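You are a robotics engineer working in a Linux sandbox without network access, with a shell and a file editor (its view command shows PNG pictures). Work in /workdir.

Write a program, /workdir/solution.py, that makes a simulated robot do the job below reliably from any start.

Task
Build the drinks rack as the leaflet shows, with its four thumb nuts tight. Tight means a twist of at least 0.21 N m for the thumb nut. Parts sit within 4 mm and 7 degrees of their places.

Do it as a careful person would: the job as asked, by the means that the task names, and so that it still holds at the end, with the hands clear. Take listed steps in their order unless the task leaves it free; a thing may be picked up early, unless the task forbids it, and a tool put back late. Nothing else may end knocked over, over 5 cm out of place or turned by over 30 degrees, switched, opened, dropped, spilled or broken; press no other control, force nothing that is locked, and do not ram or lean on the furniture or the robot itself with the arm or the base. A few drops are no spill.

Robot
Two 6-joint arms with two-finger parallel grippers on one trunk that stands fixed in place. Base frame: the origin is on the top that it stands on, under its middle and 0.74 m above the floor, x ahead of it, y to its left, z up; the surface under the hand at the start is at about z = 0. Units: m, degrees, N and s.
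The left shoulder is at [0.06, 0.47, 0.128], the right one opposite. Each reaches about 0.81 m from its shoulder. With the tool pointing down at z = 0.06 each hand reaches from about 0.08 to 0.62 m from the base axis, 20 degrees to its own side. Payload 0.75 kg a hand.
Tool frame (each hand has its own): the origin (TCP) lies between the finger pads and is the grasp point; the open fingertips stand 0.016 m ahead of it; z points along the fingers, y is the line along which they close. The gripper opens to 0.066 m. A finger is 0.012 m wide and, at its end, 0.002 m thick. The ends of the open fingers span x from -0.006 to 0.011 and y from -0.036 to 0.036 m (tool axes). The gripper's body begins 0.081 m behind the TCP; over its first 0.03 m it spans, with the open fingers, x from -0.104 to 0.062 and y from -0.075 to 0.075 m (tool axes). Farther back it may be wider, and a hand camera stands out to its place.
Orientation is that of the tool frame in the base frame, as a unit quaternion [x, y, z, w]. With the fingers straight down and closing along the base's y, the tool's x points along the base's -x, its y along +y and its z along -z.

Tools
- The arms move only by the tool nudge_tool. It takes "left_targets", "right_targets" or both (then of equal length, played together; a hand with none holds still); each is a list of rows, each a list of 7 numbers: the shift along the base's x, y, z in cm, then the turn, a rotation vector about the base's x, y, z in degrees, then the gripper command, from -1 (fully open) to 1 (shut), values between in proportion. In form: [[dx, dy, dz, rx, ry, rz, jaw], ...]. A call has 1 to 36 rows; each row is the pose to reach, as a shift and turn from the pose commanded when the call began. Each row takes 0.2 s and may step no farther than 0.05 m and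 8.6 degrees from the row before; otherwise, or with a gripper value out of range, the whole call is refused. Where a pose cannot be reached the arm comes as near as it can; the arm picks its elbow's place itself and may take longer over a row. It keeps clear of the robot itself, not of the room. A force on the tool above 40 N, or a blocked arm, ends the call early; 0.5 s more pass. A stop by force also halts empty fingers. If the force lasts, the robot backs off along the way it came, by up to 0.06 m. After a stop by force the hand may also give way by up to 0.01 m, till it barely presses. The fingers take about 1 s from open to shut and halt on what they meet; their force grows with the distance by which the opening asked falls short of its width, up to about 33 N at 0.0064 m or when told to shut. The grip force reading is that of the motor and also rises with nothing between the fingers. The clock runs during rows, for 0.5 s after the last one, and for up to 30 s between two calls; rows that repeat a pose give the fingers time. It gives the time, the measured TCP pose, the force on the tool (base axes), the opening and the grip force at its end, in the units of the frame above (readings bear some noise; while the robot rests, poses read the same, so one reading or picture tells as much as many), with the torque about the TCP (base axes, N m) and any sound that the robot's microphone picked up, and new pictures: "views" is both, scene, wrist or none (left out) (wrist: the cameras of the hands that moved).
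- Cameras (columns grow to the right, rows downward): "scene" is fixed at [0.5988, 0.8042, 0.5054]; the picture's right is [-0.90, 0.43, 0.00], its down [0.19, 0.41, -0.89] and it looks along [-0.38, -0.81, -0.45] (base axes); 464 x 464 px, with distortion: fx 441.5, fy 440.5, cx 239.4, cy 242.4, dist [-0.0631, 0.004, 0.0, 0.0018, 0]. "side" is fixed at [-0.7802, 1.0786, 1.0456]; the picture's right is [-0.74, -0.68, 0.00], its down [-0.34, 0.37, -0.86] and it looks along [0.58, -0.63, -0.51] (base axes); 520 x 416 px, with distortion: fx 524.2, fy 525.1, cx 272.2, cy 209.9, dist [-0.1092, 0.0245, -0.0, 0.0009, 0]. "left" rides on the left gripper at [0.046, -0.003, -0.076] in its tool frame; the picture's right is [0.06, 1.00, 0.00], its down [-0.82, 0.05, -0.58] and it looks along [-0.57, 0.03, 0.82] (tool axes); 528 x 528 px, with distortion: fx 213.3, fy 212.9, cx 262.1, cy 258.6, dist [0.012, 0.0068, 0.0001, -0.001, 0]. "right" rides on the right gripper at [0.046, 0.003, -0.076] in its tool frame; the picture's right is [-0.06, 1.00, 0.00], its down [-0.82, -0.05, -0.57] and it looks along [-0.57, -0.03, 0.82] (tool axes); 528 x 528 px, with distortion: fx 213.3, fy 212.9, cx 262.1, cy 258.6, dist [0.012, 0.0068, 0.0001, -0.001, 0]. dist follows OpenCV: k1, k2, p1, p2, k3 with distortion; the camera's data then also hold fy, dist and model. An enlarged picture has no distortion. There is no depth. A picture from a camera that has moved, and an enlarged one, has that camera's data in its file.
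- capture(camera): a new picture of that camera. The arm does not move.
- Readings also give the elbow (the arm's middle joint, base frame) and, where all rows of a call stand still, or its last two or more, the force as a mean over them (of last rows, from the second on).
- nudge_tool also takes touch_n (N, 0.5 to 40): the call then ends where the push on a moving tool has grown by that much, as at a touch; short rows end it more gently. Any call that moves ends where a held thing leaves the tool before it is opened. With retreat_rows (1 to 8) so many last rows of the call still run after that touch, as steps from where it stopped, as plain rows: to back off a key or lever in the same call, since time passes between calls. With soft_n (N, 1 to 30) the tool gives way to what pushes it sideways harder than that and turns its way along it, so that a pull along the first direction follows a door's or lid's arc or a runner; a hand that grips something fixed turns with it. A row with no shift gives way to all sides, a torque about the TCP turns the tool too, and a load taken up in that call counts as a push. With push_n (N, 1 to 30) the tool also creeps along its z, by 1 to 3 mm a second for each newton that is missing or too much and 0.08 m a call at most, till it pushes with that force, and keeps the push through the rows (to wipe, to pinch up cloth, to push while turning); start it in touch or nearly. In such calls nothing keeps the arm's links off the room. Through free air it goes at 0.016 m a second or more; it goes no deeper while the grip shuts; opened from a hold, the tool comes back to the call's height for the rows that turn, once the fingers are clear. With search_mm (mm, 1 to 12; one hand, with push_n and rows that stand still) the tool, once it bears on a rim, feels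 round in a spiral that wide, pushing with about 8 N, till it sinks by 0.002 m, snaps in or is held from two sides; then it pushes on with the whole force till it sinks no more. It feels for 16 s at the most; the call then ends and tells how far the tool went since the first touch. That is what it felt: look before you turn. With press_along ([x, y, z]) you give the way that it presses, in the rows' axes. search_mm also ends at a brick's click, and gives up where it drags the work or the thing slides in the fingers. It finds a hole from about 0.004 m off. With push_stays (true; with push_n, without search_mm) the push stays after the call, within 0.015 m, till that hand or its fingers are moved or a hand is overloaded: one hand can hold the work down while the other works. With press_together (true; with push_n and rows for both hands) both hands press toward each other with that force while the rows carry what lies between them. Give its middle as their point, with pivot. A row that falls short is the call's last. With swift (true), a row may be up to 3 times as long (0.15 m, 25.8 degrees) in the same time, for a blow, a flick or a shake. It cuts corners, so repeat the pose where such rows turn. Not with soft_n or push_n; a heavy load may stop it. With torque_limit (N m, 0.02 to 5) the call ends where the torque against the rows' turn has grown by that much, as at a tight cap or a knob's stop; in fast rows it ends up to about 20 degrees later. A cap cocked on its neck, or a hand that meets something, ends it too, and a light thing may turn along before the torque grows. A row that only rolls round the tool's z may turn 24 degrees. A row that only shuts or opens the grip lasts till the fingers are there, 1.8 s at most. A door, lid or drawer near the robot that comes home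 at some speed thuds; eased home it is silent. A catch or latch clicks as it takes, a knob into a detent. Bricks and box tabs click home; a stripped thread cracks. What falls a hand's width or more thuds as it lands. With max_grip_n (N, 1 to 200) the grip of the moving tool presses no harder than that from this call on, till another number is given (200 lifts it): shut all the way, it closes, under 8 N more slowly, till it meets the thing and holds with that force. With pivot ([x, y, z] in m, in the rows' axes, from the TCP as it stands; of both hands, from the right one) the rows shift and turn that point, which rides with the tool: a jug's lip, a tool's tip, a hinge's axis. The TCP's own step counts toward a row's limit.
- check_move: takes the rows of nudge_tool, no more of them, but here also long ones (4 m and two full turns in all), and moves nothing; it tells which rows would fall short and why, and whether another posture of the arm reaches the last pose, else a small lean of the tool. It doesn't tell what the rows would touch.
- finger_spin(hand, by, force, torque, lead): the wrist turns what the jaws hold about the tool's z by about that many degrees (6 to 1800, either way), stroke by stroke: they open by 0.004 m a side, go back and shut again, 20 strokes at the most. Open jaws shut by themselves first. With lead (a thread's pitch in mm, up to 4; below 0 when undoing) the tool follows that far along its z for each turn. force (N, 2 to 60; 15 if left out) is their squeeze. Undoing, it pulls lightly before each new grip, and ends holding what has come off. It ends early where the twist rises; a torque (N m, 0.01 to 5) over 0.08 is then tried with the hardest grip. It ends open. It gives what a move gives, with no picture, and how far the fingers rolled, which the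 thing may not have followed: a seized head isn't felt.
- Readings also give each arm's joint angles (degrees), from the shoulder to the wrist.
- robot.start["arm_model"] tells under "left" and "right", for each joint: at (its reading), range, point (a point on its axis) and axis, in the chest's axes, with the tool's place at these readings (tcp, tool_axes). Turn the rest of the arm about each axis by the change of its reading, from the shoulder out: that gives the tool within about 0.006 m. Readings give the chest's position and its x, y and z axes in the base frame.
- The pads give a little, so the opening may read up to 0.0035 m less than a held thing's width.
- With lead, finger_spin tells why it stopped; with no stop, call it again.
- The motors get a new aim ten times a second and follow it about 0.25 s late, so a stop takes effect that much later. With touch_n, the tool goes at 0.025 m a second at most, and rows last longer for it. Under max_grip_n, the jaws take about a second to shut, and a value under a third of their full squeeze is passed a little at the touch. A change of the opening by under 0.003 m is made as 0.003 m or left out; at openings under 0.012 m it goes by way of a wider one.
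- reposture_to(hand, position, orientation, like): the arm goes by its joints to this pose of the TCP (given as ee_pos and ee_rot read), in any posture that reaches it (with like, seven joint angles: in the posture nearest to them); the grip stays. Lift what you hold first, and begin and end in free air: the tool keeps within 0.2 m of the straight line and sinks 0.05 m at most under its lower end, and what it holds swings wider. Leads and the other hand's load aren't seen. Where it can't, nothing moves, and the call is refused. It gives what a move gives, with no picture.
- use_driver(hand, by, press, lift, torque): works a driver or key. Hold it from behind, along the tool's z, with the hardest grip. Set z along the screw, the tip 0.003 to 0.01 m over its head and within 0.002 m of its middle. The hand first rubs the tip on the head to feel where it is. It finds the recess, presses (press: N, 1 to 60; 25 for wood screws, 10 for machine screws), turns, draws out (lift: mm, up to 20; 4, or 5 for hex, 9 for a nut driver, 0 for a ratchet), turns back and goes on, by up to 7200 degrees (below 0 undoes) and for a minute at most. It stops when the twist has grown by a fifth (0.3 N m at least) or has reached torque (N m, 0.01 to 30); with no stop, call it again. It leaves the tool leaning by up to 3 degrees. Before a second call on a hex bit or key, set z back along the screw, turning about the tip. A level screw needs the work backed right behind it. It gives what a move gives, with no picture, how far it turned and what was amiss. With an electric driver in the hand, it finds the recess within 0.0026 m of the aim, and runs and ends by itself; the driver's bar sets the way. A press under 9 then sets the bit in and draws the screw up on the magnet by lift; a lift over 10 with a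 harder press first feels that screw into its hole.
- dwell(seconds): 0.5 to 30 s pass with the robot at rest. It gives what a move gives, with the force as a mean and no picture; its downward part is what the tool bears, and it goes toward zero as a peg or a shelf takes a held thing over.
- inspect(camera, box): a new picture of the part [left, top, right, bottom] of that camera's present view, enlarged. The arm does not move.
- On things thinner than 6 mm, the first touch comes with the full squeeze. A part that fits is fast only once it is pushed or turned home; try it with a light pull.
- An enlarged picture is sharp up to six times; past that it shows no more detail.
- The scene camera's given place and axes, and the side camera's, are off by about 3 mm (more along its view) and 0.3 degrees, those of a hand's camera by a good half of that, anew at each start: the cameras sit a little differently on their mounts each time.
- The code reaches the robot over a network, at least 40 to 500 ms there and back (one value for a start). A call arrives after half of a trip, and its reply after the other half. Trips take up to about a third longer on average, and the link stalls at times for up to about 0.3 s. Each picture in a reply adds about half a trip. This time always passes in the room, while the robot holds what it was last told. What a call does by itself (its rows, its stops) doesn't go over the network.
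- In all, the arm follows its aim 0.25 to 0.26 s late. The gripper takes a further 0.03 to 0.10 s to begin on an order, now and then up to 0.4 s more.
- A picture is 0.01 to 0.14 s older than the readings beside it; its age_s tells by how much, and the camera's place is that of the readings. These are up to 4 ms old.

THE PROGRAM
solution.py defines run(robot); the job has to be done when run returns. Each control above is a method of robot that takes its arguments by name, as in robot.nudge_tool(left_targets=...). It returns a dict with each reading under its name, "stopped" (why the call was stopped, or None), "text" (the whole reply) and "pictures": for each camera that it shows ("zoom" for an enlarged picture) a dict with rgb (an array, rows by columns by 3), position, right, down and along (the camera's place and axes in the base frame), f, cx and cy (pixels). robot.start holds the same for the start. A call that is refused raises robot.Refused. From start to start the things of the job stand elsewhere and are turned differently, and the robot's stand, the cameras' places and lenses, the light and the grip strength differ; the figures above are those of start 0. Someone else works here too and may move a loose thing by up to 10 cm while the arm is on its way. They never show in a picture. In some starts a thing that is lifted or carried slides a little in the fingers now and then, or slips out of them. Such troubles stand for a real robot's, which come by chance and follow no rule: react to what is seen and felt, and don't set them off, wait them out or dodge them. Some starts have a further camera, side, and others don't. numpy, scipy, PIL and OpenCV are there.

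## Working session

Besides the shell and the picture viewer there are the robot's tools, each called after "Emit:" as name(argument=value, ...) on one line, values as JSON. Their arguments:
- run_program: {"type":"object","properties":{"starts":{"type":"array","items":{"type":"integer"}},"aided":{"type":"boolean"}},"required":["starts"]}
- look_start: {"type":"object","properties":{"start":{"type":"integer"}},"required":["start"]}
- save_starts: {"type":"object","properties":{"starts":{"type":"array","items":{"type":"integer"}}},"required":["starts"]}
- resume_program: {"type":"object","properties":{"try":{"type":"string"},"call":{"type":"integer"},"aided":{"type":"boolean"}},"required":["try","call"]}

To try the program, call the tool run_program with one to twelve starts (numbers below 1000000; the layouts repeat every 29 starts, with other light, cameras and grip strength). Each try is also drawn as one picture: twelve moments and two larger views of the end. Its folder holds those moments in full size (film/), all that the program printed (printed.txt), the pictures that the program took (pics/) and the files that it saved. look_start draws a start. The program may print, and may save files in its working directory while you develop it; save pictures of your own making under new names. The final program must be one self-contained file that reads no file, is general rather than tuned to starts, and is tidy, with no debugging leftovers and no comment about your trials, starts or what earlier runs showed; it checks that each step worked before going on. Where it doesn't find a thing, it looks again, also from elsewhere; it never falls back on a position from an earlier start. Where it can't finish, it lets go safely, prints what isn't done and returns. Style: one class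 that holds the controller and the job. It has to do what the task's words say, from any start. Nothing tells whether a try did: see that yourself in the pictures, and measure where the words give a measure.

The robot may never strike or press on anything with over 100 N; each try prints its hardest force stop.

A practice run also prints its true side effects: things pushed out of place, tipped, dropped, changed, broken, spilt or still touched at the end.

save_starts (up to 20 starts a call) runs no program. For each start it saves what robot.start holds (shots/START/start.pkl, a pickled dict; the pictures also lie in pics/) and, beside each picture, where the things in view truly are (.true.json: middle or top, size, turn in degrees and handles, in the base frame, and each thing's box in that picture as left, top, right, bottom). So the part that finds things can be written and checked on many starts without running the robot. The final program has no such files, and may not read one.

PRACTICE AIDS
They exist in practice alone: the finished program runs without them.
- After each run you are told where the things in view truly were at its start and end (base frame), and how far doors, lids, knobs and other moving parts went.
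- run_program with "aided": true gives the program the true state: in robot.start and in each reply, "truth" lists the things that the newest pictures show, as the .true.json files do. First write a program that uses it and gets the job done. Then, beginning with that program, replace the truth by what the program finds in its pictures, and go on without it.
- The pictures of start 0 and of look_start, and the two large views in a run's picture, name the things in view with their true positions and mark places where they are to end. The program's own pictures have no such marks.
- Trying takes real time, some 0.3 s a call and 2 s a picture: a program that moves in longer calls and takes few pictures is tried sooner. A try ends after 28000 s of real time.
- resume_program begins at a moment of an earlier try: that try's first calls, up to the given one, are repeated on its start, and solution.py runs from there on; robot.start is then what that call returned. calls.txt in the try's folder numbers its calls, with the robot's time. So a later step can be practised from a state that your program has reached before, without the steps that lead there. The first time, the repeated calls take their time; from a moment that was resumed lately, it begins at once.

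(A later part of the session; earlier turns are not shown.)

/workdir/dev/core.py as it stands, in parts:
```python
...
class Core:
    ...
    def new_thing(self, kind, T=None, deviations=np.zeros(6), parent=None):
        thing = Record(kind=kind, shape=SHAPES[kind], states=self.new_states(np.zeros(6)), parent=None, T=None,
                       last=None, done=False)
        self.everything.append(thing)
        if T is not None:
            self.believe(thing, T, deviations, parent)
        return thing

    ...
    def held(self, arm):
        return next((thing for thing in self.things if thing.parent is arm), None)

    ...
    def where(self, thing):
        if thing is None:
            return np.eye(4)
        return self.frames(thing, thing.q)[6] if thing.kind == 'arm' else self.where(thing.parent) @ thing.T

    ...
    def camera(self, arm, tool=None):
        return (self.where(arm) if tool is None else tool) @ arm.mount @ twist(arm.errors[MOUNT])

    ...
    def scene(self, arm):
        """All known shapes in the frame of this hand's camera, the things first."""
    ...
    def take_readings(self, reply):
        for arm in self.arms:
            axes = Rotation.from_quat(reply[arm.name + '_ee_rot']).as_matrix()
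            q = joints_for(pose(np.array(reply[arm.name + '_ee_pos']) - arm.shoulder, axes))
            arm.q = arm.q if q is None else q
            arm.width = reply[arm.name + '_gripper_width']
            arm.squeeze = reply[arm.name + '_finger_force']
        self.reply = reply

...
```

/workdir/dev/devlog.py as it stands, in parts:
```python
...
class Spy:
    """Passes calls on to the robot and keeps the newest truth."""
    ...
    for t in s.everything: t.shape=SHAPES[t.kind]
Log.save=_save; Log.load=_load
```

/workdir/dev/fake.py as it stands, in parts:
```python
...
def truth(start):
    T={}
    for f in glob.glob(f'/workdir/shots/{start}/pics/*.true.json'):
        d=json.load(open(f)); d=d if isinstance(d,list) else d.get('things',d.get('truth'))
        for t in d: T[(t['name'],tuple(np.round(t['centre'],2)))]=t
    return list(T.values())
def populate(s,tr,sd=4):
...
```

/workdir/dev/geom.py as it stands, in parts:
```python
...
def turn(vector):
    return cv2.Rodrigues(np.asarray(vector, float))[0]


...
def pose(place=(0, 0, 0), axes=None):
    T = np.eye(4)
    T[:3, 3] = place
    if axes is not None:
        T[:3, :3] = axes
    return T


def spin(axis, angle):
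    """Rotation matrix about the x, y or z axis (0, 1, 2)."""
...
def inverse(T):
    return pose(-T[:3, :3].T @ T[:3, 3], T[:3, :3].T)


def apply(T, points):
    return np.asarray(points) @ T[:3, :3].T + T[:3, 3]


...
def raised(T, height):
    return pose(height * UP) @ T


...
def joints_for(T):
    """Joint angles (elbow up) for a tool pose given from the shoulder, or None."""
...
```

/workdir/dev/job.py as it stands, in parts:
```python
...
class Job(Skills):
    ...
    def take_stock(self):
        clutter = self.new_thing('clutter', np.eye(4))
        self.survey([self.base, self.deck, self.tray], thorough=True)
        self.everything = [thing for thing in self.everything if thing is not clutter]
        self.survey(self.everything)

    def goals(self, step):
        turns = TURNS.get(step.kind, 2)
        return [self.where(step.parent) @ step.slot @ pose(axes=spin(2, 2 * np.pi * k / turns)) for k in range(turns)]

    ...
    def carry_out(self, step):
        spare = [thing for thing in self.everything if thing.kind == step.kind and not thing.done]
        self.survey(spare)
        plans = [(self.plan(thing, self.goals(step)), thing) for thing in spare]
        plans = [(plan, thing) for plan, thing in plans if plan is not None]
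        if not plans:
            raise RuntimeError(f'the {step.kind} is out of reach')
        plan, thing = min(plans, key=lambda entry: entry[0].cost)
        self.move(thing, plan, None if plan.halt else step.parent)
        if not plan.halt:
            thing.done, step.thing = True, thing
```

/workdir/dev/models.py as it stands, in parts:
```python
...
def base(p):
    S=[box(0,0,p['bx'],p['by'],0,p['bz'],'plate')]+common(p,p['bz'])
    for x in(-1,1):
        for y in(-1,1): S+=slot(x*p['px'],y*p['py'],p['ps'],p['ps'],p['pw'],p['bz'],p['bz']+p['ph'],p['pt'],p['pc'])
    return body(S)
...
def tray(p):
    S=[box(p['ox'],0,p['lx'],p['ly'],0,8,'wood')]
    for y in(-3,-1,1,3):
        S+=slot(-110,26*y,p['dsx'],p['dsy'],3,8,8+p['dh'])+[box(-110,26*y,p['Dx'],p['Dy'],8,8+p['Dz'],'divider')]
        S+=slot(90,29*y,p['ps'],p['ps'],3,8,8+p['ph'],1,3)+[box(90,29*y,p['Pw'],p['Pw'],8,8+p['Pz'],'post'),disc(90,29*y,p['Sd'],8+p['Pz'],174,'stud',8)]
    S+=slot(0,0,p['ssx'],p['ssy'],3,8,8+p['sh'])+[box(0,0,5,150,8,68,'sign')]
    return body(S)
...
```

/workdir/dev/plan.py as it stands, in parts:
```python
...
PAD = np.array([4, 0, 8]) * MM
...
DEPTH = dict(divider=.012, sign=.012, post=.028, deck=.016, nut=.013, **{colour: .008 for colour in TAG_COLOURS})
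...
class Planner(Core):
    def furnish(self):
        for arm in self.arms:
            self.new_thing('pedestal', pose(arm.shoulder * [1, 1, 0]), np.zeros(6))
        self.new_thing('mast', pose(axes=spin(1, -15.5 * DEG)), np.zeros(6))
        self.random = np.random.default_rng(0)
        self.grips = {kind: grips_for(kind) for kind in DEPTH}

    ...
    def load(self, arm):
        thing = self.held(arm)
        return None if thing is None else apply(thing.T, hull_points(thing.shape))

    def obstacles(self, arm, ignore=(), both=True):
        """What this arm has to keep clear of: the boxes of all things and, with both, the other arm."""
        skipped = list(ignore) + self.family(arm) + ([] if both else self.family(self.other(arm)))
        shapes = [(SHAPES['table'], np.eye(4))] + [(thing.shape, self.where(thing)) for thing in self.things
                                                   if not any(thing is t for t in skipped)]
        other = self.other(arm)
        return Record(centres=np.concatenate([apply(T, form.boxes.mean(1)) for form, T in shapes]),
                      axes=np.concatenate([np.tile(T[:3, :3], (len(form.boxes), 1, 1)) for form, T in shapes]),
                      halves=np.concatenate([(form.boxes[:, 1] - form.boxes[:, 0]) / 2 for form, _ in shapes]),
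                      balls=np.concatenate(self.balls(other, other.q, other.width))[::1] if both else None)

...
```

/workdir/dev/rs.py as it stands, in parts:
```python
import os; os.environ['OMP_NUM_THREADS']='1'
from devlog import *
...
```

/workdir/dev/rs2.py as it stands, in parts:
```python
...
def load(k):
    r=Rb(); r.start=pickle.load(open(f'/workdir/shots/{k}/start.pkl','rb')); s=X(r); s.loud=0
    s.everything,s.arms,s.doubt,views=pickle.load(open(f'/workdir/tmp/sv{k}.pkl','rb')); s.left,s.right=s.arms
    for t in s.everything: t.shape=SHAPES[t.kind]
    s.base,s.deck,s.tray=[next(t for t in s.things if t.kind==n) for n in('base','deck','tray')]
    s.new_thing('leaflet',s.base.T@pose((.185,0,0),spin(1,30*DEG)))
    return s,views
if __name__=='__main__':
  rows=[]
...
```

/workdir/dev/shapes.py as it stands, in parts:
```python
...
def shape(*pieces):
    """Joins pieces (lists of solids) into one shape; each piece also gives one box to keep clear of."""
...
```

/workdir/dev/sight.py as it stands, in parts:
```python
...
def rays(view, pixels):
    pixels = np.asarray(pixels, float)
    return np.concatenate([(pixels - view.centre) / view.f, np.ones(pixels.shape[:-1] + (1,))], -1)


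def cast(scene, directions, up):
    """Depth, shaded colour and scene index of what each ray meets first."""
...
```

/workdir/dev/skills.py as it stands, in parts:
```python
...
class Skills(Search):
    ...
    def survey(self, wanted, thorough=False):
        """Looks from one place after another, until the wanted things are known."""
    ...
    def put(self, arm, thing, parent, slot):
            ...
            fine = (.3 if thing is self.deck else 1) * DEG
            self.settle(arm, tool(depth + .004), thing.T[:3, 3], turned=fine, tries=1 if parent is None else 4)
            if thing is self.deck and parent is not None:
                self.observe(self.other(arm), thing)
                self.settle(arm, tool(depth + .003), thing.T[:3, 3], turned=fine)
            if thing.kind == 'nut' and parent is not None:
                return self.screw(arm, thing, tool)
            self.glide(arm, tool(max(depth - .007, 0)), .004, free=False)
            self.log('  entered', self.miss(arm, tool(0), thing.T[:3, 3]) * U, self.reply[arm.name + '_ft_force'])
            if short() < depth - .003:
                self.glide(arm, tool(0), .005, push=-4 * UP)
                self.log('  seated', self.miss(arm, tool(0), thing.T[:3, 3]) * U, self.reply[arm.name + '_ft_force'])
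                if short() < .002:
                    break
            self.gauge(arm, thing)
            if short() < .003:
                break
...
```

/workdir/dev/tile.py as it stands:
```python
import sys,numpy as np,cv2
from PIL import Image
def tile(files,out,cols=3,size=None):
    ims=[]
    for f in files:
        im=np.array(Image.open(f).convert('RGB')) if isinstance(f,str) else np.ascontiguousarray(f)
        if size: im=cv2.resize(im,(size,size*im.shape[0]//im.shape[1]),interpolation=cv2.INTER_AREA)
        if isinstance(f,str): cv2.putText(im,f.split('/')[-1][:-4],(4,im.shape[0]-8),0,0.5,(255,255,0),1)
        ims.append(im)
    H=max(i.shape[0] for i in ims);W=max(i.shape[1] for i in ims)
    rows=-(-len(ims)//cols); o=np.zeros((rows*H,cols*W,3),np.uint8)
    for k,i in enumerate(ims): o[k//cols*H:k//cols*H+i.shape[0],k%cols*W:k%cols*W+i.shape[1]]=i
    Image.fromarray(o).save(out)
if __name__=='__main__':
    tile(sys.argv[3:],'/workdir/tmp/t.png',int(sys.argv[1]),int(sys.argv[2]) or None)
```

```bash
cd /workdir; cat runs/017_start0/out.txt | tail -20
```

```text
    self.survey([self.base, self.deck, self.tray], thorough=True)
    ~~~~~~~~~~~^^^^^^^^^^^^^^^^^^^^^^^^^^^^^^^^^^^^^^^^^^^^^^^^^^
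  File "/workdir/dev/skills.py", line 95, in survey
    self.park(self.other(arm))
    ~~~~~~~~~^^^^^^^^^^^^^^^^^
  File "/workdir/dev/skills.py", line 29, in park
    self.travel(arm, q)
    ~~~~~~~~~~~^^^^^^^^
  File "/workdir/dev/skills.py", line 17, in travel
    corners = None if q is None else self.route(arm, q)
                                     ~~~~~~~~~~^^^^^^^^
  File "/workdir/dev/plan.py", line 139, in route
    room, load, opening = self.obstacles(arm), self.load(arm), max(arm.opening, arm.width)
                                               ~~~~~~~~~^^^^^
  File "/workdir/dev/devlog.py", line 63, in _load
    vars(s).update(pickle.load(open(path,'rb'))); s.offset=int(path.split('state')[-1][:-4])
                               ~~~~^^^^^^^^^^^
TypeError: expected str, bytes or os.PathLike object, not SimpleNamespace

   0.9 #1 SAVED 1
```

```bash
cd /workdir/dev; sed -i 's/Log.load=_load/Log.restore=_load/' devlog.py; cat > sim.py <<'E'
"""Ideal kinematic stand-in, for smoke tests."""
import os; os.environ['OMP_NUM_THREADS']='1'
import sys,pickle,traceback
from devlog import *
import fake, job
from job import *
class Sim:
    class Refused(Exception): pass
    def __init__(s,k,nuts=((.23,.39),(.34,.42),(.15,.15),(.61,.23))):
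        s.start=pickle.load(open(f'/workdir/shots/{k}/start.pkl','rb')); s.w=w=Planner(s); w.furnish()
        fake.populate(w,[t for t in fake.truth(k) if 'nut' not in t['name']])
        for p in nuts: w.new_thing('nut',pose((*p,0)))
        s.cmd={a.name:w.where(a) for a in w.arms}; s.t=0; s.hook=None
    def reply(s,stopped=None,text=''):
        r=dict(time_s=s.t,stopped=stopped,text=text)
        for a in s.w.arms:
            T=s.w.where(a); n=a.name
            r|={n+'_ee_pos':T[:3,3].tolist(),n+'_ee_rot':Rotation.from_matrix(T[:3,:3]).as_quat().tolist(),n+'_gripper_width':a.width,n+'_finger_force':0.,n+'_ft_force':[0,0,0],n+'_ft_torque':[0,0,0]}
        return r
    def goto(s,a,T):
        q=joints_for(pose(-a.shoulder)@T); s.cmd[a.name]=T
        if q is None: return False
        a.q=q; return True
    def jaw(s,a,width):
        w=s.w; th=w.held(a); T=w.where(a)
        if th is not None and width>a.width+.001:
            P=w.where(th); th.parent=None
            if P[2,2]>.98:
                z=min((0,.008,.018,.153,.171),key=lambda z:abs(z-P[2,3])); P=pose((P[0,3],P[1,3],z),spin(2,np.arctan2(P[1,0],P[0,0])))
            th.T=P; th=None
        if th is None:
            if width<a.width:
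                for t in w.things:
                    if t.kind in DEPTH:
                        R=inverse(w.where(t))@T; p=apply(R,PAD)
                        for lo,hi in t.shape.boxes:
                            e=abs(R[:3,1])@(hi-lo) if t.kind!='nut' else .029
                            if (p>lo-.003).all() and (p<hi+.003).all() and width<e<a.width+.002 and abs(R[:3,1]).max()>(.95 if t.kind!='nut' else 0):
                                t.T=inverse(T)@w.where(t); t.parent=a; a.width=e-.0011; return
            a.width=width
    def nudge_tool(s,views,left_targets=None,right_targets=None,**k):
        a=s.w.left if left_targets else s.w.right; rows=left_targets or right_targets; T0=s.cmd[a.name]; ok=True
        assert len(rows)<=36
        for r in rows:
            ok&=s.goto(a,pose(T0[:3,3]+np.array(r[:3])/100,turn(np.array(r[3:6])*DEG)@T0[:3,:3])); s.jaw(a,.033*(1-r[6])); s.t+=.2
            if s.hook and s.hook(a): return s.reply('left the tool')
        return s.reply(text='' if ok else 'out of reach')
    def reposture_to(s,hand,position,orientation,like):
        s.goto(getattr(s.w,hand),pose(position,Rotation.from_quat(orientation).as_matrix())); return s.reply()
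    def dwell(s,seconds): return s.reply()
    def finger_spin(s,hand,**k):
        a=getattr(s.w,hand); th=s.w.held(a)
        if th is not None: s.goto(a,raised(s.w.where(a),.171-s.w.where(th)[2,3]))
        s.jaw(a,.037); return s.reply(text='the twist rose to 0.30 N m')
    def inspect(s,camera,box):
        w=s.w; a=getattr(w,camera); k=528/(box[2]-box[0]); f=a.lens.f*k; c=(a.lens.centre+.5-box[:2])*k-.5; C=w.camera(a)
        n=352; u=(np.dstack(np.meshgrid(np.arange(n),np.arange(n))).reshape(-1,2)+.5)*528/n-.5
        d,col,who=cast(w.scene(a),rays(Record(f=f,centre=c),u),C[2,:3]); col[np.isnan(col[:,0])]=40; col[who<0]=140
        return dict(pictures=dict(zoom=dict(rgb=cv2.resize(col.reshape(n,n,3).astype(np.uint8),(528,528)),position=C[:3,3],right=C[:3,0],down=C[:3,1],along=C[:3,2],f=f,cx=c[0],cy=c[1])))
class X(Log,Job):
    save_fits=False
def make(k,**kw):
    os.makedirs(f'/workdir/tmp/sim{k}',exist_ok=True); os.chdir(f'/workdir/tmp/sim{k}'); r=Sim(k,**kw); s=X(Spy(r))
    for a in s.arms: a.trail*=0
    return r,s
if __name__=='__main__':
    r,s=make(int(sys.argv[1])); t0=time.time()
    s.take_stock(); print('stock',time.time()-t0)
    for step in s.steps[:10]:
        for _ in range(3):
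            if step.thing is None: s.carry_out(step)
    print(time.time()-t0)
E
timeout 560 python3 sim.py 0 2>&1 | tail; grep -E "PLAN|FOUND|GONE|placed" ../tmp/sim0/out.txt
```

```text
Traceback (most recent call last):
  File "/workdir/dev/sim.py", line 68, in <module>
    s.take_stock(); print('stock',time.time()-t0)
    ~~~~~~~~~~~~^^
  File "/workdir/dev/job.py", line 28, in take_stock
    self.survey([self.base, self.deck, self.tray], thorough=True)
    ~~~~~~~~~~~^^^^^^^^^^^^^^^^^^^^^^^^^^^^^^^^^^^^^^^^^^^^^^^^^^
  File "/workdir/dev/skills.py", line 101, in survey
    raise RuntimeError('not found: ' + ', '.join(thing.kind for thing in wanted if thing.T is None))
RuntimeError: not found: base, deck, tray
```

```bash
cd /workdir/dev; python3 - <<'E'
s=open('plan.py').read()
s=s.replace('''        other = self.other(arm)
        return Record(centres''','''        if self.base.T is None or self.tray.T is None:
            shapes.append((SHAPES['clutter'], np.eye(4)))
        other = self.other(arm)
        return Record(centres''')
open('plan.py','w').write(s)
s=open('job.py').read()
a=s.index("        clutter = self"); b=s.index("    def goals")
s=s[:a]+"        self.survey(self.everything, thorough=True)\n\n"+s[b:]
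open('job.py','w').write(s)
E
timeout 560 python3 sim.py 0 2>&1 | tail; grep -E "PLAN|FOUND|GONE|placed" ../tmp/sim0/out.txt
```

```text
stock 33.216156005859375
92.9872636795044
  11.6 #10 FOUND green [67.94 86.49  0.19] 1.0
  11.6 #11 FOUND blue [ 511.43 -173.81    0.04] 1.0
  11.6 #12 FOUND orange [ 482.73 -112.92    0.12] 1.0
  11.6 #13 FOUND yellow [229.08 -18.01   0.05] 1.0
  11.6 #14 FOUND nut [151.25 149.34  -0.18] 1.0
  13.4 #17 FOUND nut [610.59 229.46  -0.02] 1.0
  16.2 #20 FOUND nut [230.95 389.45  -0.04] 1.0
  16.2 #21 FOUND nut [340.8  419.41  -0.  ] 1.0
  36.8 #36 FOUND red [ 128.6  -125.24    0.2 ] 1.0
  41.4 #41 FOUND purple [ 120.7 -259.2    0.1] 1.0
  41.4 #41 PLAN green right tilt 0 0.012 0.1 False [66.04 86.76  0.25] [297.95  20.75  17.97]
  60.0 #59   placed True [ 0.87  1.34 -1.74 -2.24 -0.49 -0.17]
  60.0 #59 PLAN blue right tilt 0 0.012 0.2 False [ 511.09 -172.19    0.04] [298.35 -65.5   17.96]
  74.8 #77   placed True [-1.06 -1.41 -1.3   2.44  0.69 -0.16]
  74.8 #77 PLAN purple right tilt 0 0.012 0.2 False [ 121.45 -259.2     0.11] [ 298.77 -151.01   17.92]
  91.4 #95   placed True [-1.11 -1.5   1.26 -0.02 -0.38 -0.09]
  91.4 #95 PLAN divider right tilt 0 0.005 0.1 False [-110.  -78.    8.] [363.61 -22.    17.92]
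 112.0 #114   placed True [-0.69 -1.83 -0.38 -0.43 -0.34  0.16]
 112.0 #114 PLAN divider right tilt 0 0.005 0.1 False [-110.  -26.    8.] [ 363.78 -107.9    17.91]
 132.0 #132   placed True [-1.03 -0.93 -0.18  0.51 -0.44 -0.07]
 132.0 #132 PLAN post right tilt 40 0.02 2.9 False [90. 87.  8.] [417.67  80.17  17.92]
 152.0 #150   placed False [0. 0. 0. 0. 0. 0.]
 152.0 #150 PLAN post right tilt 20 0.02 0.7 False [ 90. -87.   8.] [305.73  80.12  17.9 ]
 175.6 #169   placed True [-1.29 -0.55 -2.   -0.06 -3.71  0.48]
 175.6 #169 PLAN post right tilt 0 0.02 0.0 False [ 90. -29.   8.] [ 417.86 -209.85   17.92]
 194.4 #187   placed True [-1.36 -1.2  -3.   -0.07 -0.92  0.51]
 194.4 #187 PLAN post right tilt 0 0.02 0.1 False [90. 29.  8.] [ 305.82 -209.87   17.87]
 214.6 #205   placed True [-1.42  1.51  1.56 -0.2  -0.34  0.08]
 214.6 #205 PLAN deck left tilt 30 0.012 2.3 False [366.67 230.1   -0.02] [361.75 -64.88 152.89]
 250.6 #230   placed True [-3.19 -0.27  0.22  0.13 -0.31  0.19]
```

Emit:
run_program(starts=[0,3,7,9], aided=true)

```text
start 0: the program ran to its end; ended at 479 s after 298 calls; force stops 0; side effects: rack shelf is still touched; picture: runs/018_start0/film.png
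truly, at the start (base frame, m): upper deck middle [0.365, 0.23, 0.015], turned 0.0 degrees; rack post middle [0.495, -0.303, 0.091], turned -90.0 degrees; bay divider middle [0.295, -0.312, 0.033], turned -90.0 degrees; rack post middle [0.495, -0.361, 0.091], turned -90.0 degrees; bay divider middle [0.295, -0.364, 0.033], turned -90.0 degrees; rack post middle [0.495, -0.419, 0.091], turned -90.0 degrees; bay divider middle [0.295, -0.416, 0.033], turned -90.0 degrees; rack post middle [0.495, -0.477, 0.091], turned -90.0 degrees; bay divider middle [0.295, -0.468, 0.033], turned -90.0 degrees; red bay tag middle [0.126, -0.125, 0.015], turned 159.0 degrees; orange bay tag middle [0.482, -0.112, 0.015], turned -145.0 degrees; yellow bay tag middle [0.227, -0.018, 0.015], turned 105.0 degrees; green bay tag middle [0.064, 0.087, 0.015], turned 23.0 degrees; blue bay tag middle [0.51, -0.172, 0.015], turned -69.0 degrees; purple bay tag middle [0.119, -0.259, 0.015], turned 146.0 degrees; drinks sign middle [0.405, -0.39, 0.038], turned -90.0 degrees
truly, at the end (base frame, m): upper deck middle [0.357, -0.067, 0.203], turned -91.0 degrees; rack post middle [0.416, 0.08, 0.101], turned 89.0 degrees; bay divider middle [0.295, -0.312, 0.033], turned -90.0 degrees; rack post middle [0.304, -0.21, 0.101], turned 0.0 degrees; bay divider middle [0.295, -0.364, 0.033], turned -90.0 degrees; rack post middle [0.304, 0.08, 0.101], turned 0.0 degrees; bay divider middle [0.362, -0.108, 0.043], turned -90.0 degrees; rack post middle [0.416, -0.21, 0.101], turned -90.0 degrees; bay divider middle [0.362, -0.022, 0.043], turned -90.0 degrees; red bay tag middle [0.126, -0.125, 0.015], turned 159.0 degrees; orange bay tag middle [0.482, -0.112, 0.015], turned -145.0 degrees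; yellow bay tag middle [0.227, -0.018, 0.015], turned 105.0 degrees; green bay tag middle [0.297, 0.021, 0.033], turned 90.0 degrees; blue bay tag middle [0.297, -0.065, 0.033], turned -90.0 degrees; purple bay tag middle [0.297, -0.151, 0.033], turned 90.0 degrees; drinks sign middle [0.405, -0.39, 0.038], turned -90.0 degrees

start 3: the program ran to its end; ended at 525 s after 290 calls; force stops 0; side effects: none; picture: runs/018_start3/film.png
truly, at the start (base frame, m): upper deck middle [0.304, 0.227, 0.015], turned -4.0 degrees; rack post middle [0.445, -0.303, 0.091], turned -90.0 degrees; bay divider middle [0.245, -0.312, 0.033], turned -90.0 degrees; rack post middle [0.445, -0.361, 0.091], turned -90.0 degrees; bay divider middle [0.245, -0.364, 0.033], turned -90.0 degrees; rack post middle [0.445, -0.419, 0.091], turned -90.0 degrees; bay divider middle [0.245, -0.416, 0.033], turned -90.0 degrees; rack post middle [0.445, -0.477, 0.091], turned -90.0 degrees; bay divider middle [0.245, -0.468, 0.033], turned -90.0 degrees; red bay tag middle [0.447, -0.065, 0.015], turned 143.0 degrees; orange bay tag middle [0.137, -0.15, 0.015], turned -175.0 degrees; yellow bay tag middle [0.322, 0.353, 0.015], turned -46.0 degrees; green bay tag middle [0.141, 0.044, 0.015], turned -127.0 degrees; blue bay tag middle [0.431, -0.173, 0.015], turned -177.0 degrees; purple bay tag middle [0.114, -0.203, 0.015], turned -31.0 degrees; drinks sign middle [0.355, -0.39, 0.038], turned -90.0 degrees
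truly, at the end (base frame, m): upper deck middle [0.309, -0.066, 0.169], turned -90.0 degrees; rack post middle [0.254, -0.21, 0.101], turned 0.0 degrees; bay divider middle [0.245, -0.312, 0.033], turned -90.0 degrees; rack post middle [0.366, -0.21, 0.101], turned -90.0 degrees; bay divider middle [0.245, -0.364, 0.033], turned -90.0 degrees; rack post middle [0.366, 0.08, 0.101], turned 0.0 degrees; bay divider middle [0.312, -0.108, 0.043], turned -90.0 degrees; rack post middle [0.254, 0.08, 0.101], turned 0.0 degrees; bay divider middle [0.312, -0.022, 0.043], turned -90.0 degrees; red bay tag middle [0.447, -0.065, 0.015], turned 143.0 degrees; orange bay tag middle [0.137, -0.15, 0.015], turned -175.0 degrees; yellow bay tag middle [0.322, 0.353, 0.015], turned -46.0 degrees; green bay tag middle [0.247, 0.021, 0.033], turned -90.0 degrees; blue bay tag middle [0.247, -0.065, 0.033], turned -90.0 degrees; purple bay tag middle [0.247, -0.151, 0.033], turned -90.0 degrees; drinks sign middle [0.355, -0.39, 0.038], turned -90.0 degrees

start 7: the program ran to its end; ended at 203 s after 105 calls; force stops 0; side effects: rack tag5 is still touched; picture: runs/018_start7/film.png
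truly, at the start (base frame, m): upper deck middle [0.409, 0.297, 0.015], turned -1.0 degrees; rack post middle [0.495, -0.253, 0.091], turned -90.0 degrees; bay divider middle [0.295, -0.262, 0.033], turned -90.0 degrees; rack post middle [0.495, -0.311, 0.091], turned -90.0 degrees; bay divider middle [0.295, -0.314, 0.033], turned -90.0 degrees; rack post middle [0.495, -0.369, 0.091], turned -90.0 degrees; bay divider middle [0.295, -0.366, 0.033], turned -90.0 degrees; rack post middle [0.495, -0.427, 0.091], turned -90.0 degrees; bay divider middle [0.295, -0.418, 0.033], turned -90.0 degrees; red bay tag middle [0.242, 0.032, 0.015], turned 108.0 degrees; orange bay tag middle [0.193, 0.094, 0.015], turned -21.0 degrees; yellow bay tag middle [0.327, -0.206, 0.015], turned 152.0 degrees; green bay tag middle [0.16, 0.287, 0.015], turned 147.0 degrees; blue bay tag middle [0.178, -0.176, 0.015], turned -40.0 degrees; purple bay tag middle [0.119, -0.327, 0.015], turned 87.0 degrees; drinks sign middle [0.405, -0.34, 0.038], turned -90.0 degrees
truly, at the end (base frame, m): upper deck middle [0.409, 0.297, 0.015], turned -1.0 degrees; rack post middle [0.495, -0.253, 0.091], turned -90.0 degrees; bay divider middle [0.295, -0.262, 0.033], turned -90.0 degrees; rack post middle [0.495, -0.311, 0.091], turned -90.0 degrees; bay divider middle [0.295, -0.314, 0.033], turned -90.0 degrees; rack post middle [0.495, -0.369, 0.091], turned -90.0 degrees; bay divider middle [0.295, -0.366, 0.033], turned -90.0 degrees; rack post middle [0.495, -0.427, 0.091], turned -90.0 degrees; bay divider middle [0.295, -0.418, 0.033], turned -90.0 degrees; red bay tag middle [0.242, 0.032, 0.015], turned 108.0 degrees; orange bay tag middle [0.193, 0.094, 0.015], turned -21.0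 degrees; yellow bay tag middle [0.327, -0.206, 0.015], turned 152.0 degrees; green bay tag middle [0.297, 0.071, 0.033], turned 90.0 degrees; blue bay tag middle [0.297, -0.015, 0.033], turned -90.0 degrees; purple bay tag middle [0.119, -0.325, 0.062], turned 87.0 degrees; drinks sign middle [0.405, -0.34, 0.038], turned -90.0 degrees

start 9: the program ran to its end; ended at 279 s after 176 calls; force stops 0; side effects: none; picture: runs/018_start9/film.png
truly, at the start (base frame, m): upper deck middle [0.365, 0.28, 0.015], turned 0.0 degrees; rack post middle [0.495, -0.253, 0.091], turned -90.0 degrees; bay divider middle [0.295, -0.262, 0.033], turned -90.0 degrees; rack post middle [0.495, -0.311, 0.091], turned -90.0 degrees; bay divider middle [0.295, -0.314, 0.033], turned -90.0 degrees; rack post middle [0.495, -0.369, 0.091], turned -90.0 degrees; bay divider middle [0.295, -0.366, 0.033], turned -90.0 degrees; rack post middle [0.495, -0.427, 0.091], turned -90.0 degrees; bay divider middle [0.295, -0.418, 0.033], turned -90.0 degrees; red bay tag middle [0.143, -0.034, 0.015], turned -9.0 degrees; orange bay tag middle [0.482, 0.064, 0.015], turned -86.0 degrees; yellow bay tag middle [0.244, 0.066, 0.015], turned -88.0 degrees; green bay tag middle [0.371, 0.5, 0.015], turned -166.0 degrees; blue bay tag middle [0.505, -0.076, 0.015], turned 164.0 degrees; purple bay tag middle [0.113, -0.293, 0.015], turned 117.0 degrees; drinks sign middle [0.405, -0.34, 0.038], turned -90.0 degrees
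truly, at the end (base frame, m): upper deck middle [0.365, 0.28, 0.015], turned 0.0 degrees; rack post middle [0.495, -0.253, 0.091], turned -90.0 degrees; bay divider middle [0.295, -0.262, 0.033], turned -90.0 degrees; rack post middle [0.495, -0.311, 0.091], turned -90.0 degrees; bay divider middle [0.295, -0.314, 0.033], turned -90.0 degrees; rack post middle [0.495, -0.369, 0.091], turned -90.0 degrees; bay divider middle [0.362, -0.058, 0.043], turned -90.0 degrees; rack post middle [0.495, -0.427, 0.091], turned -90.0 degrees; bay divider middle [0.377, 0.028, 0.05], turned -90.0 degrees; red bay tag middle [0.143, -0.034, 0.015], turned -9.0 degrees; orange bay tag middle [0.482, 0.064, 0.015], turned -86.0 degrees; yellow bay tag middle [0.244, 0.066, 0.015], turned -88.0 degrees; green bay tag middle [0.297, 0.071, 0.033], turned 90.0 degrees; blue bay tag middle [0.297, -0.015, 0.033], turned -90.0 degrees; purple bay tag middle [0.297, -0.101, 0.033], turned 90.0 degrees; drinks sign middle [0.405, -0.34, 0.038], turned -90.0 degrees
```

```bash
cd /workdir; cat > dev/brief.sh <<'E'
#!/bin/bash
grep -E "PLAN|GONE|placed|REPLY|Error|TROUBLE|SCREW|in hand False" $1/out.txt | grep -v "None \['[a-z]* joints allow[^']*'\]$" | cut -c1-${2:-170}
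E
chmod +x dev/brief.sh; for k in 3 7 9; do echo == $k; dev/brief.sh runs/018_start$k; done; grep -A70 "PLAN deck" runs/018_start0/out.txt | grep -v "REPLY.*None" | cut -c1-150
```

```text
== 3
  32.5 #17 GONE green 1.0
  92.7 #49 PLAN green right tilt 0 0.012 0.0 False [145.8   43.95   0.02] [253.26  21.8   17.97]
 136.7 #80   placed True [ 0.39 -0.84 -1.46  1.19 -1.28  0.18]
 136.7 #80 PLAN blue right tilt 0 0.012 0.0 False [ 436.9  -175.96    0.  ] [252.1  -66.1   18.02]
 171.8 #102   placed True [ 0.15 -0.64 -1.45 -1.73  0.22 -0.1 ]
 171.8 #102 PLAN purple right tilt 0 0.012 0.2 False [ 117.41 -204.63   -0.07] [ 251.64 -152.61   18.05]
 202.7 #121   placed True [-0.52 -0.26  0.6   0.24  0.31 -0.17]
 202.7 #121 PLAN divider right tilt 0 0.005 0.1 False [-110.  -78.    8.] [317.31 -24.08  18.06]
 243.4 #143   placed True [ 0.61  0.01 -0.18  0.08 -0.62 -0.1 ]
 243.4 #143 PLAN divider right tilt 0 0.005 0.1 False [-110.  -26.    8.] [ 317.08 -109.89   18.08]
 278.9 #161   placed True [ 0.55  0.3   1.1   0.07 -0.92  0.04]
 278.9 #161 PLAN post right tilt 30 0.02 1.4 False [ 90. -29.   8.] [371.62  78.02  18.07]
 324.5 #185   placed True [ 0.26 -0.03  0.3   0.07  0.34  0.05]
 324.5 #185 PLAN post right tilt 20 0.02 0.5 False [ 90. -87.   8.] [259.61  78.3   18.09]
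 366.9 #205   placed True [0.07 0.11 0.16 0.14 0.2  0.36]
 366.9 #205 PLAN post right tilt 0 0.02 0.0 False [90. 29.  8.] [ 370.9  -211.99   18.08]
 407.6 #227   placed True [ 0.14 -0.32  0.06  0.   -0.09 -0.08]
 407.6 #227 PLAN post right tilt 0 0.02 0.0 False [90. 87.  8.] [ 258.84 -211.69   18.08]
 446.8 #247   placed True [-0.03  0.22 -0.06  0.1   0.01  0.26]
 446.8 #247 PLAN deck left tilt 30 0.012 2.1 False [309.85 225.47   0.1 ] [315.23 -66.88 153.09]
 523.9 #290   placed True [-0.28  0.05  0.45  0.05  0.09 -0.06]
== 7
 111.5 #54 PLAN green left tilt 0 0.012 0.0 False [158.23 293.65  -0.02] [297.28  77.03  17.99]
 148.0 #75   placed True [ 0.04 -0.75 -2.04  0.44 -0.23  0.1 ]
 148.0 #75 PLAN blue right tilt 0 0.012 0.1 False [ 179.83 -172.12   -0.02] [297.08  -7.16  18.02]
 184.3 #95   placed True [ 0.01  0.45 -2.13 -0.91 -0.47 -0.01]
 184.3 #95 PLAN purple right tilt 0 0.012 0.1 False [ 122.47 -322.3    -0.07] [298.57 -94.49  18.05]
 190.4 #96   REPLY right None ['the right upper arm leant on something, up to 5 N']
 193.1 #98   REPLY right None ['the right upper arm leant on something, up to 14 N']
 201.4 #104   REPLY right stopped in row 3 (right hand): the arm was blocked (upper arm on something outside); the commanded pose is now the measured one ['the right uppe
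    raise RuntimeError('the arm was stopped on its way')
RuntimeError: the arm was stopped on its way
== 9
  77.8 #46 PLAN green left tilt 0 0.012 0.0 False [362.19 506.6   -0.02] [291.81  75.57  18.01]
 116.7 #69   placed True [-0.47 -0.68 -2.24  0.62  1.19  0.07]
 116.7 #69 PLAN blue right tilt 20 0.012 0.8 False [500.51 -69.85  -0.05] [291.68 -10.35  18.01]
 152.8 #91   placed True [ 0.39 -1.78 -1.46 -2.21 -0.01  0.1 ]
 152.8 #91 PLAN purple right tilt 0 0.012 0.1 False [ 106.36 -290.08   -0.12] [290.8  -96.79  18.02]
 183.9 #113   placed True [-0.35 -0.08  0.83  1.38  0.26 -0.15]
 183.9 #113 PLAN divider right tilt 10 0.005 0.6 False [-110.  -78.    8.] [354.59  32.71  18.06]
 237.4 #155   placed True [-0.21  0.35  1.1   0.61 -0.45  0.42]
 237.4 #155 PLAN divider right tilt 0 0.005 0.1 False [-110.  -26.    8.] [355.26 -52.99  18.07]
 268.7 #174   placed True [-0.58  0.13  0.76 -0.19 -0.78  0.29]
 268.7 #174 PLAN post right tilt 50 0.02 4.6 False [ 90. -87.   8.] [408.12 135.39  18.07]
 277.1 #175   REPLY right stopped in row 35 (right hand): the arm was blocked; the commanded pose is now the measured one ['the right forearm leant on something, up to 20
    raise RuntimeError('the arm was stopped on its way')
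RuntimeError: the arm was stopped on its way
 390.7 #229 PLAN deck left tilt 30 0.012 2.2 False [356.56 229.13   0.08] [353.13 -66.15 153.05]
 402.2 #232   pic73 left deck score 0.81 n 869 surprise 2.0 [-0.21  2.16  1.67  0.27  0.33 -0.14] 
 402.2 #232   TRUTH deck est-true [-8.31  0.31  0.17] yaw 0.6 tilt 0.2 0
 404.6 #233   settle [-0.57 -0.18  0.79  0.1  -0.32  0.11]
 406.1 #234   settle [ 0.44 -2.32  3.98  0.01 -0.37 -0.04]
 407.0 #235   settle [ 0.51 -2.33  3.87 -0.07 -0.16 -0.49]
 407.9 #236   settle [ 0.46 -2.18  3.82 -0.48 -0.48 -0.32]
 409.7 #237   gripped 0.0117 33.0 [ 0.43 -1.6   4.09 -0.74 -0.42 -0.23]
 412.1 #240   pic74 left deck score 0.82 n 678 surprise 2.1 [ 1.54 -0.85 -0.36  0.85  0.66  0.37] 
 412.1 #240   TRUTH deck est-true [-7.68 -0.16  0.26] yaw 0.5 tilt 2.1 2
 412.1 #240   in hand True [ 1.47  0.76  4.28 -0.74  0.15 -0.09]
 423.0 #244   pic76 left deck score 0.83 n 671 surprise 0.4 [ 0.11 -0.11  0.19 -0.02  0.33  0.13] 
 423.0 #244   TRUTH deck est-true [-4.23  0.62  1.27] yaw 0.7 tilt 1.7 2
 423.0 #244   in hand True [ 1.51  0.81  4.24 -1.08  0.15 -0.17]
 430.2 #246   pic77 right base score 0.75 n 514 surprise 1.6 [ 1.38 -0.08  0.2   0.02  0.21  0.19] 
 430.2 #246   pic77 right post score 0.89 n 56 surprise 0.7 [ 0.13 -0.46 -0.18  0.03 -0.05  0.  ] 
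 430.2 #246   pic77 right post score 0.98 n 171 surprise 1.1 [ 0.1   0.07  0.16 -0.09 -0.4  -0.14] 
 430.2 #246   pic77 right post score 0.90 n 60 surprise 0.9 [ 0.35 -0.48  0.    0.05  0.    0.03] 
 430.2 #246   pic77 right post score 0.85 n 253 surprise 0.9 [-0.28 -0.15  0.27 -0.01 -0.01  0.05] 
 430.2 #246   pic77 right deck score 0.85 n 53 surprise 1.8 [ 1.33 -0.96 -0.05 -0.22 -0.22 -0.17] REJECT
 430.2 #246   TRUTH deck est-true [-4.26  0.03  1.37] yaw 0.6 tilt 1.8 2
 432.1 #247   settle [-0.96 -0.22  5.2  -0.23 -0.03 -0.21]
 433.0 #248   settle [ 1.29 -1.03 -1.49 -0.17 -0.04  0.04]
 433.9 #249   settle [-0.09  0.82  0.16  0.05 -0.04  0.1 ]
 434.8 #250   settle [-1.13 -0.15 -0.66  0.22  0.22 -0.1 ]
 438.8 #252   pic78 right base score 0.76 n 539 surprise 1.0 [ 1.21 -0.23  0.07  0.02  0.15  0.1 ] 
 438.8 #252   pic78 right post score 0.98 n 59 surprise 0.7 [ 0.   -0.26 -0.08  0.02 -0.26 -0.05] 
 438.8 #252   pic78 right post score 0.92 n 242 surprise 0.9 [-0.11 -0.01  0.19  0.01  0.1  -0.07] 
 438.8 #252   pic78 right post score 0.87 n 60 surprise 0.6 [ 0.12  0.07  0.04 -0.    0.35  0.09] 
 438.8 #252   pic78 right post score 0.87 n 248 surprise 0.9 [-0.15 -0.13  0.06  0.02 -0.15 -0.07] 
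 438.8 #252   pic78 right deck score 0.99 n 140 surprise 1.7 [ 0.37 -1.32 -0.3   0.12  0.02  0.08] 
 438.8 #252   TRUTH deck est-true [-4.14 -0.32  0.05] yaw 1.2 tilt 0.2 0
 440.5 #253   settle [ 0.66  0.17 -0.72  0.04 -0.07 -0.08]
 441.4 #254   settle [-0.51  0.53 -1.17  0.01  0.04  0.03]
 442.2 #255   settle [-0.76  1.04 -0.68  0.29  0.16 -0.13]
 443.1 #256   settle [-0.15 -0.15  0.    0.01  0.05  0.03]
 444.4 #257   entered [-0.54 -0.93 17.74 -0.86 -0.26 -0.21] [4.6, -9.9, 1.2]
 444.4 #258   pic79 left deck score 0.83 n 742 surprise 0.6 [ 0.13 -0.21 -0.05  0.58  0.29  0.53] 
 444.4 #258   TRUTH deck est-true [-3.3  -0.09  0.75] yaw 1.0 tilt 0.4 0
 444.4 #258   in hand True [ 1.64  0.84  4.16 -1.5   0.74  0.07]
 446.2 #261   pic81 left deck score 0.80 n 737 surprise 0.0 [-0.01 -0.   -0.    0.02  0.01 -0.  ] 
 446.2 #261   TRUTH deck est-true [-4.16  0.03  0.93] yaw 1.2 tilt 0.5 0
 446.2 #261   in hand True [ 1.65  0.84  4.16 -1.51  0.76  0.06]
 446.2 #262   pic82 right base score 0.75 n 528 surprise 0.4 [-0.04  0.01  0.06  0.01  0.01  0.03] 
 446.2 #262   pic82 right post score 0.98 n 60 surprise 0.7 [-0.13 -0.09 -0.04 -0.01 -0.27 -0.05] 
 446.2 #262   pic82 right post score 0.88 n 225 surprise 0.6 [-0.08  0.05  0.07  0.    0.06 -0.02] 
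 446.2 #262   pic82 right post score 0.85 n 61 surprise 0.6 [-0.03 -0.09  0.03  0.02  0.31  0.04] 
 446.2 #262   pic82 right post score 0.87 n 230 surprise 0.5 [-0.02 -0.04  0.08  0.01 -0.1  -0.05] 
 446.2 #262   TRUTH deck est-true [-4.16  0.02  0.94] yaw 1.2 tilt 0.5 0
 448.6 #263   settle [-0.51 -0.11  0.65  0.02  0.23  0.01]
 448.6 #264   pic83 right base score 0.76 n 525 surprise 0.4 [0.02 0.05 0.08 0.01 0.01 0.01] 
 448.6 #264   pic83 right post score 0.95 n 60 surprise 0.4 [-0.04 -0.01 -0.   -0.01 -0.21 -0.03] 
 448.6 #264   pic83 right post score 0.86 n 240 surprise 0.5 [-0.01  0.05  0.1   0.    0.03 -0.01] 
 448.6 #264   pic83 right post score 0.93 n 61 surprise 0.5 [-0.02  0.03  0.01  0.    0.26  0.04] 
 448.6 #264   pic83 right post score 0.87 n 246 surprise 0.6 [-0.01 -0.05  0.14  0.01 -0.06 -0.04] 
 448.6 #264   pic83 right deck score 0.92 n 26 surprise 1.0 [-0.1  -0.5   0.06 -0.16  0.04 -0.11] REJECT
 448.6 #264   TRUTH deck est-true [-4.42  0.4   0.71] yaw 1.3 tilt 0.3 0
 450.2 #265   settle [-0.68 -0.45  0.87 -0.27 -0.05 -0.19]
 451.1 #266   settle [ 0.51  0.56 -0.63  0.03 -0.    0.02]
 451.9 #267   settle [-0.47  0.13 -0.48  0.24  0.12  0.08]
 453.2 #268   entered [ 0.53 -0.02 18.02 -0.59 -0.55 -0.27] [1.7, -9.0, 2.2]
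 453.2 #269   pic84 left deck score 0.82 n 743 surprise 0.4 [ 0.16 -0.37 -0.06  0.91  0.12  0.48] 
 453.2 #269   TRUTH deck est-true [-3.2  -0.36  0.79] yaw 0.8 tilt 0.4 0
 453.2 #269   in hand True [ 1.59  0.87  4.21 -1.82  1.69  0.39]
 455.0 #272   pic86 left deck score 0.82 n 741 surprise 0.1 [-0.01  0.02  0.    0.02 -0.02 -0.05] 
 455.0 #272   TRUTH deck est-true [-3.3  -0.17  0.89] yaw 1.2 tilt 0.1 0
 455.0 #272   in hand True [ 1.59  0.87  4.23 -1.78  1.71  0.36]
 455.0 #273   pic87 right base score 0.77 n 527 surprise 0.2 [ 0.03  0.04  0.02 -0.01  0.    0.01] 
 455.0 #273   pic87 right post score 0.98 n 60 surprise 0.5 [-0.04 -0.12  0.01  0.01 -0.16 -0.04] 
 455.0 #273   pic87 right post score 0.88 n 224 surprise 0.3 [ 0.01  0.02  0.03  0.    0.03 -0.01] 
 455.0 #273   pic87 right post score 0.92 n 61 surprise 0.6 [ 0.   -0.08  0.04  0.02  0.29  0.05] 
```

```bash
cd /workdir; grep -h REPLY runs/018_start[79]/out.txt | grep -v "None \['[a-z]* joints allow[^']*'\]$" | cut -c1-330; grep -A48 "PLAN divider right tilt 10" runs/018_start9/out.txt | grep -v "REPLY.*None" | grep -v "pic.*divider" | cut -c1-150; python3 dev/tile.py 3 528 runs/018_start0/fit07[3-9].jpg runs/018_start0/fit08[23].jpg
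```

```text
 190.4 #96   REPLY right None ['the right upper arm leant on something, up to 5 N']
 193.1 #98   REPLY right None ['the right upper arm leant on something, up to 14 N']
 201.4 #104   REPLY right stopped in row 3 (right hand): the arm was blocked (upper arm on something outside); the commanded pose is now the measured one ['the right upper arm leant on something, up to 39 N', 'hardest press of base, trunk or arm so far: 38 N', 'stops so far: 1', 'stopped in row 3 (right hand): the arm was blocke
 277.1 #175   REPLY right stopped in row 35 (right hand): the arm was blocked; the commanded pose is now the measured one ['the right forearm leant on something, up to 20 N', 'stops so far: 1', 'stopped in row 35 (right hand): the arm was blocked; the commanded pose is now the measured one']
 183.9 #113 PLAN divider right tilt 10 0.005 0.6 False [-110.  -78.    8.] [354.59  32.71  18.06]
 188.9 #115   pic43 right tray score 0.82 n 993 surprise 2.0 [ 0.82  1.48 -0.19 -0.13 -0.04  0.  ] 
 188.9 #115   TRUTH divider est-true [-5.18  4.63  0.17] yaw -0.0 tilt 0.5 0
 191.1 #116   settle [-2.29  1.56  2.47  0.09  0.02 -0.27]
 191.9 #117   settle [ 0.11 -0.34  0.74 -0.07 -0.24  0.27]
 193.4 #118   settle [-0.17 -1.05 -0.67 -0.12 -0.07 -0.22]
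 194.2 #119   settle [-0.49  0.65  0.14 -0.03 -0.07  0.14]
 196.1 #120   gripped 0.0038 32.3 [ 0.44  1.08  0.65  0.08 -0.08  0.38]
 198.3 #123   TRUTH divider est-true [-6.58  4.74  3.79] yaw 0.3 tilt 2.8 1
 198.3 #123   in hand True [ 0.21  0.12 -2.47  0.78  2.97  0.01]
 209.1 #126   pic45 right base score 0.83 n 665 surprise 2.1 [ 0.73  1.15 -0.53 -0.05  0.04  0.06] 
 209.1 #127   TRUTH divider est-true [-12.12   6.52   5.  ] yaw 0.1 tilt 3.4 3
 209.1 #127   in hand True [ 1.87  0.48 -5.36 -1.37  5.69  1.02]
 211.5 #128   settle [-0.16  1.63  0.94  0.26  0.19  0.14]
 212.3 #129   settle [-0.99  0.96  0.67  0.05 -0.04 -0.12]
 213.2 #130   settle [-1.68  1.19 -0.73  0.02 -0.04  0.09]
 214.0 #131   settle [-0.89  1.25  1.57  0.04 -0.04  0.  ]
 215.4 #132   entered [-0.64  1.98 12.18  0.56 -0.52  0.21] [-2.3, 1.9, 11.7]
 215.4 #133   TRUTH divider est-true [-15.16   6.21   9.64] yaw -0.9 tilt 4.4 8
 215.4 #133   in hand True [ 1.42  0.53 -9.54 -0.46 10.69  1.28]
 217.6 #135   pic48 right base score 0.89 n 462 surprise 1.5 [-0.11  0.65 -0.32  0.02 -0.05 -0.05] 
 217.6 #136   TRUTH divider est-true [-19.24   7.12   7.93] yaw -1.4 tilt 5.1 13
 217.6 #136   in hand True [ 4.65  0.86 -9.48 -1.78 15.3   2.45]
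 219.8 #137   settle [-1.7   3.15  1.36  0.48 -0.26  0.22]
 220.7 #138   settle [-1.98  2.21 -0.6   0.34 -0.15  0.29]
 221.5 #139   settle [-2.08  2.19 -1.    0.31  0.21 -0.06]
 222.3 #140   settle [-1.99  1.99 -1.01  0.17  0.21  0.03]
 223.6 #141   entered [-0.04  2.86 13.41  0.64 -0.16 -0.01] [-1.2, 3.9, 7.6]
```

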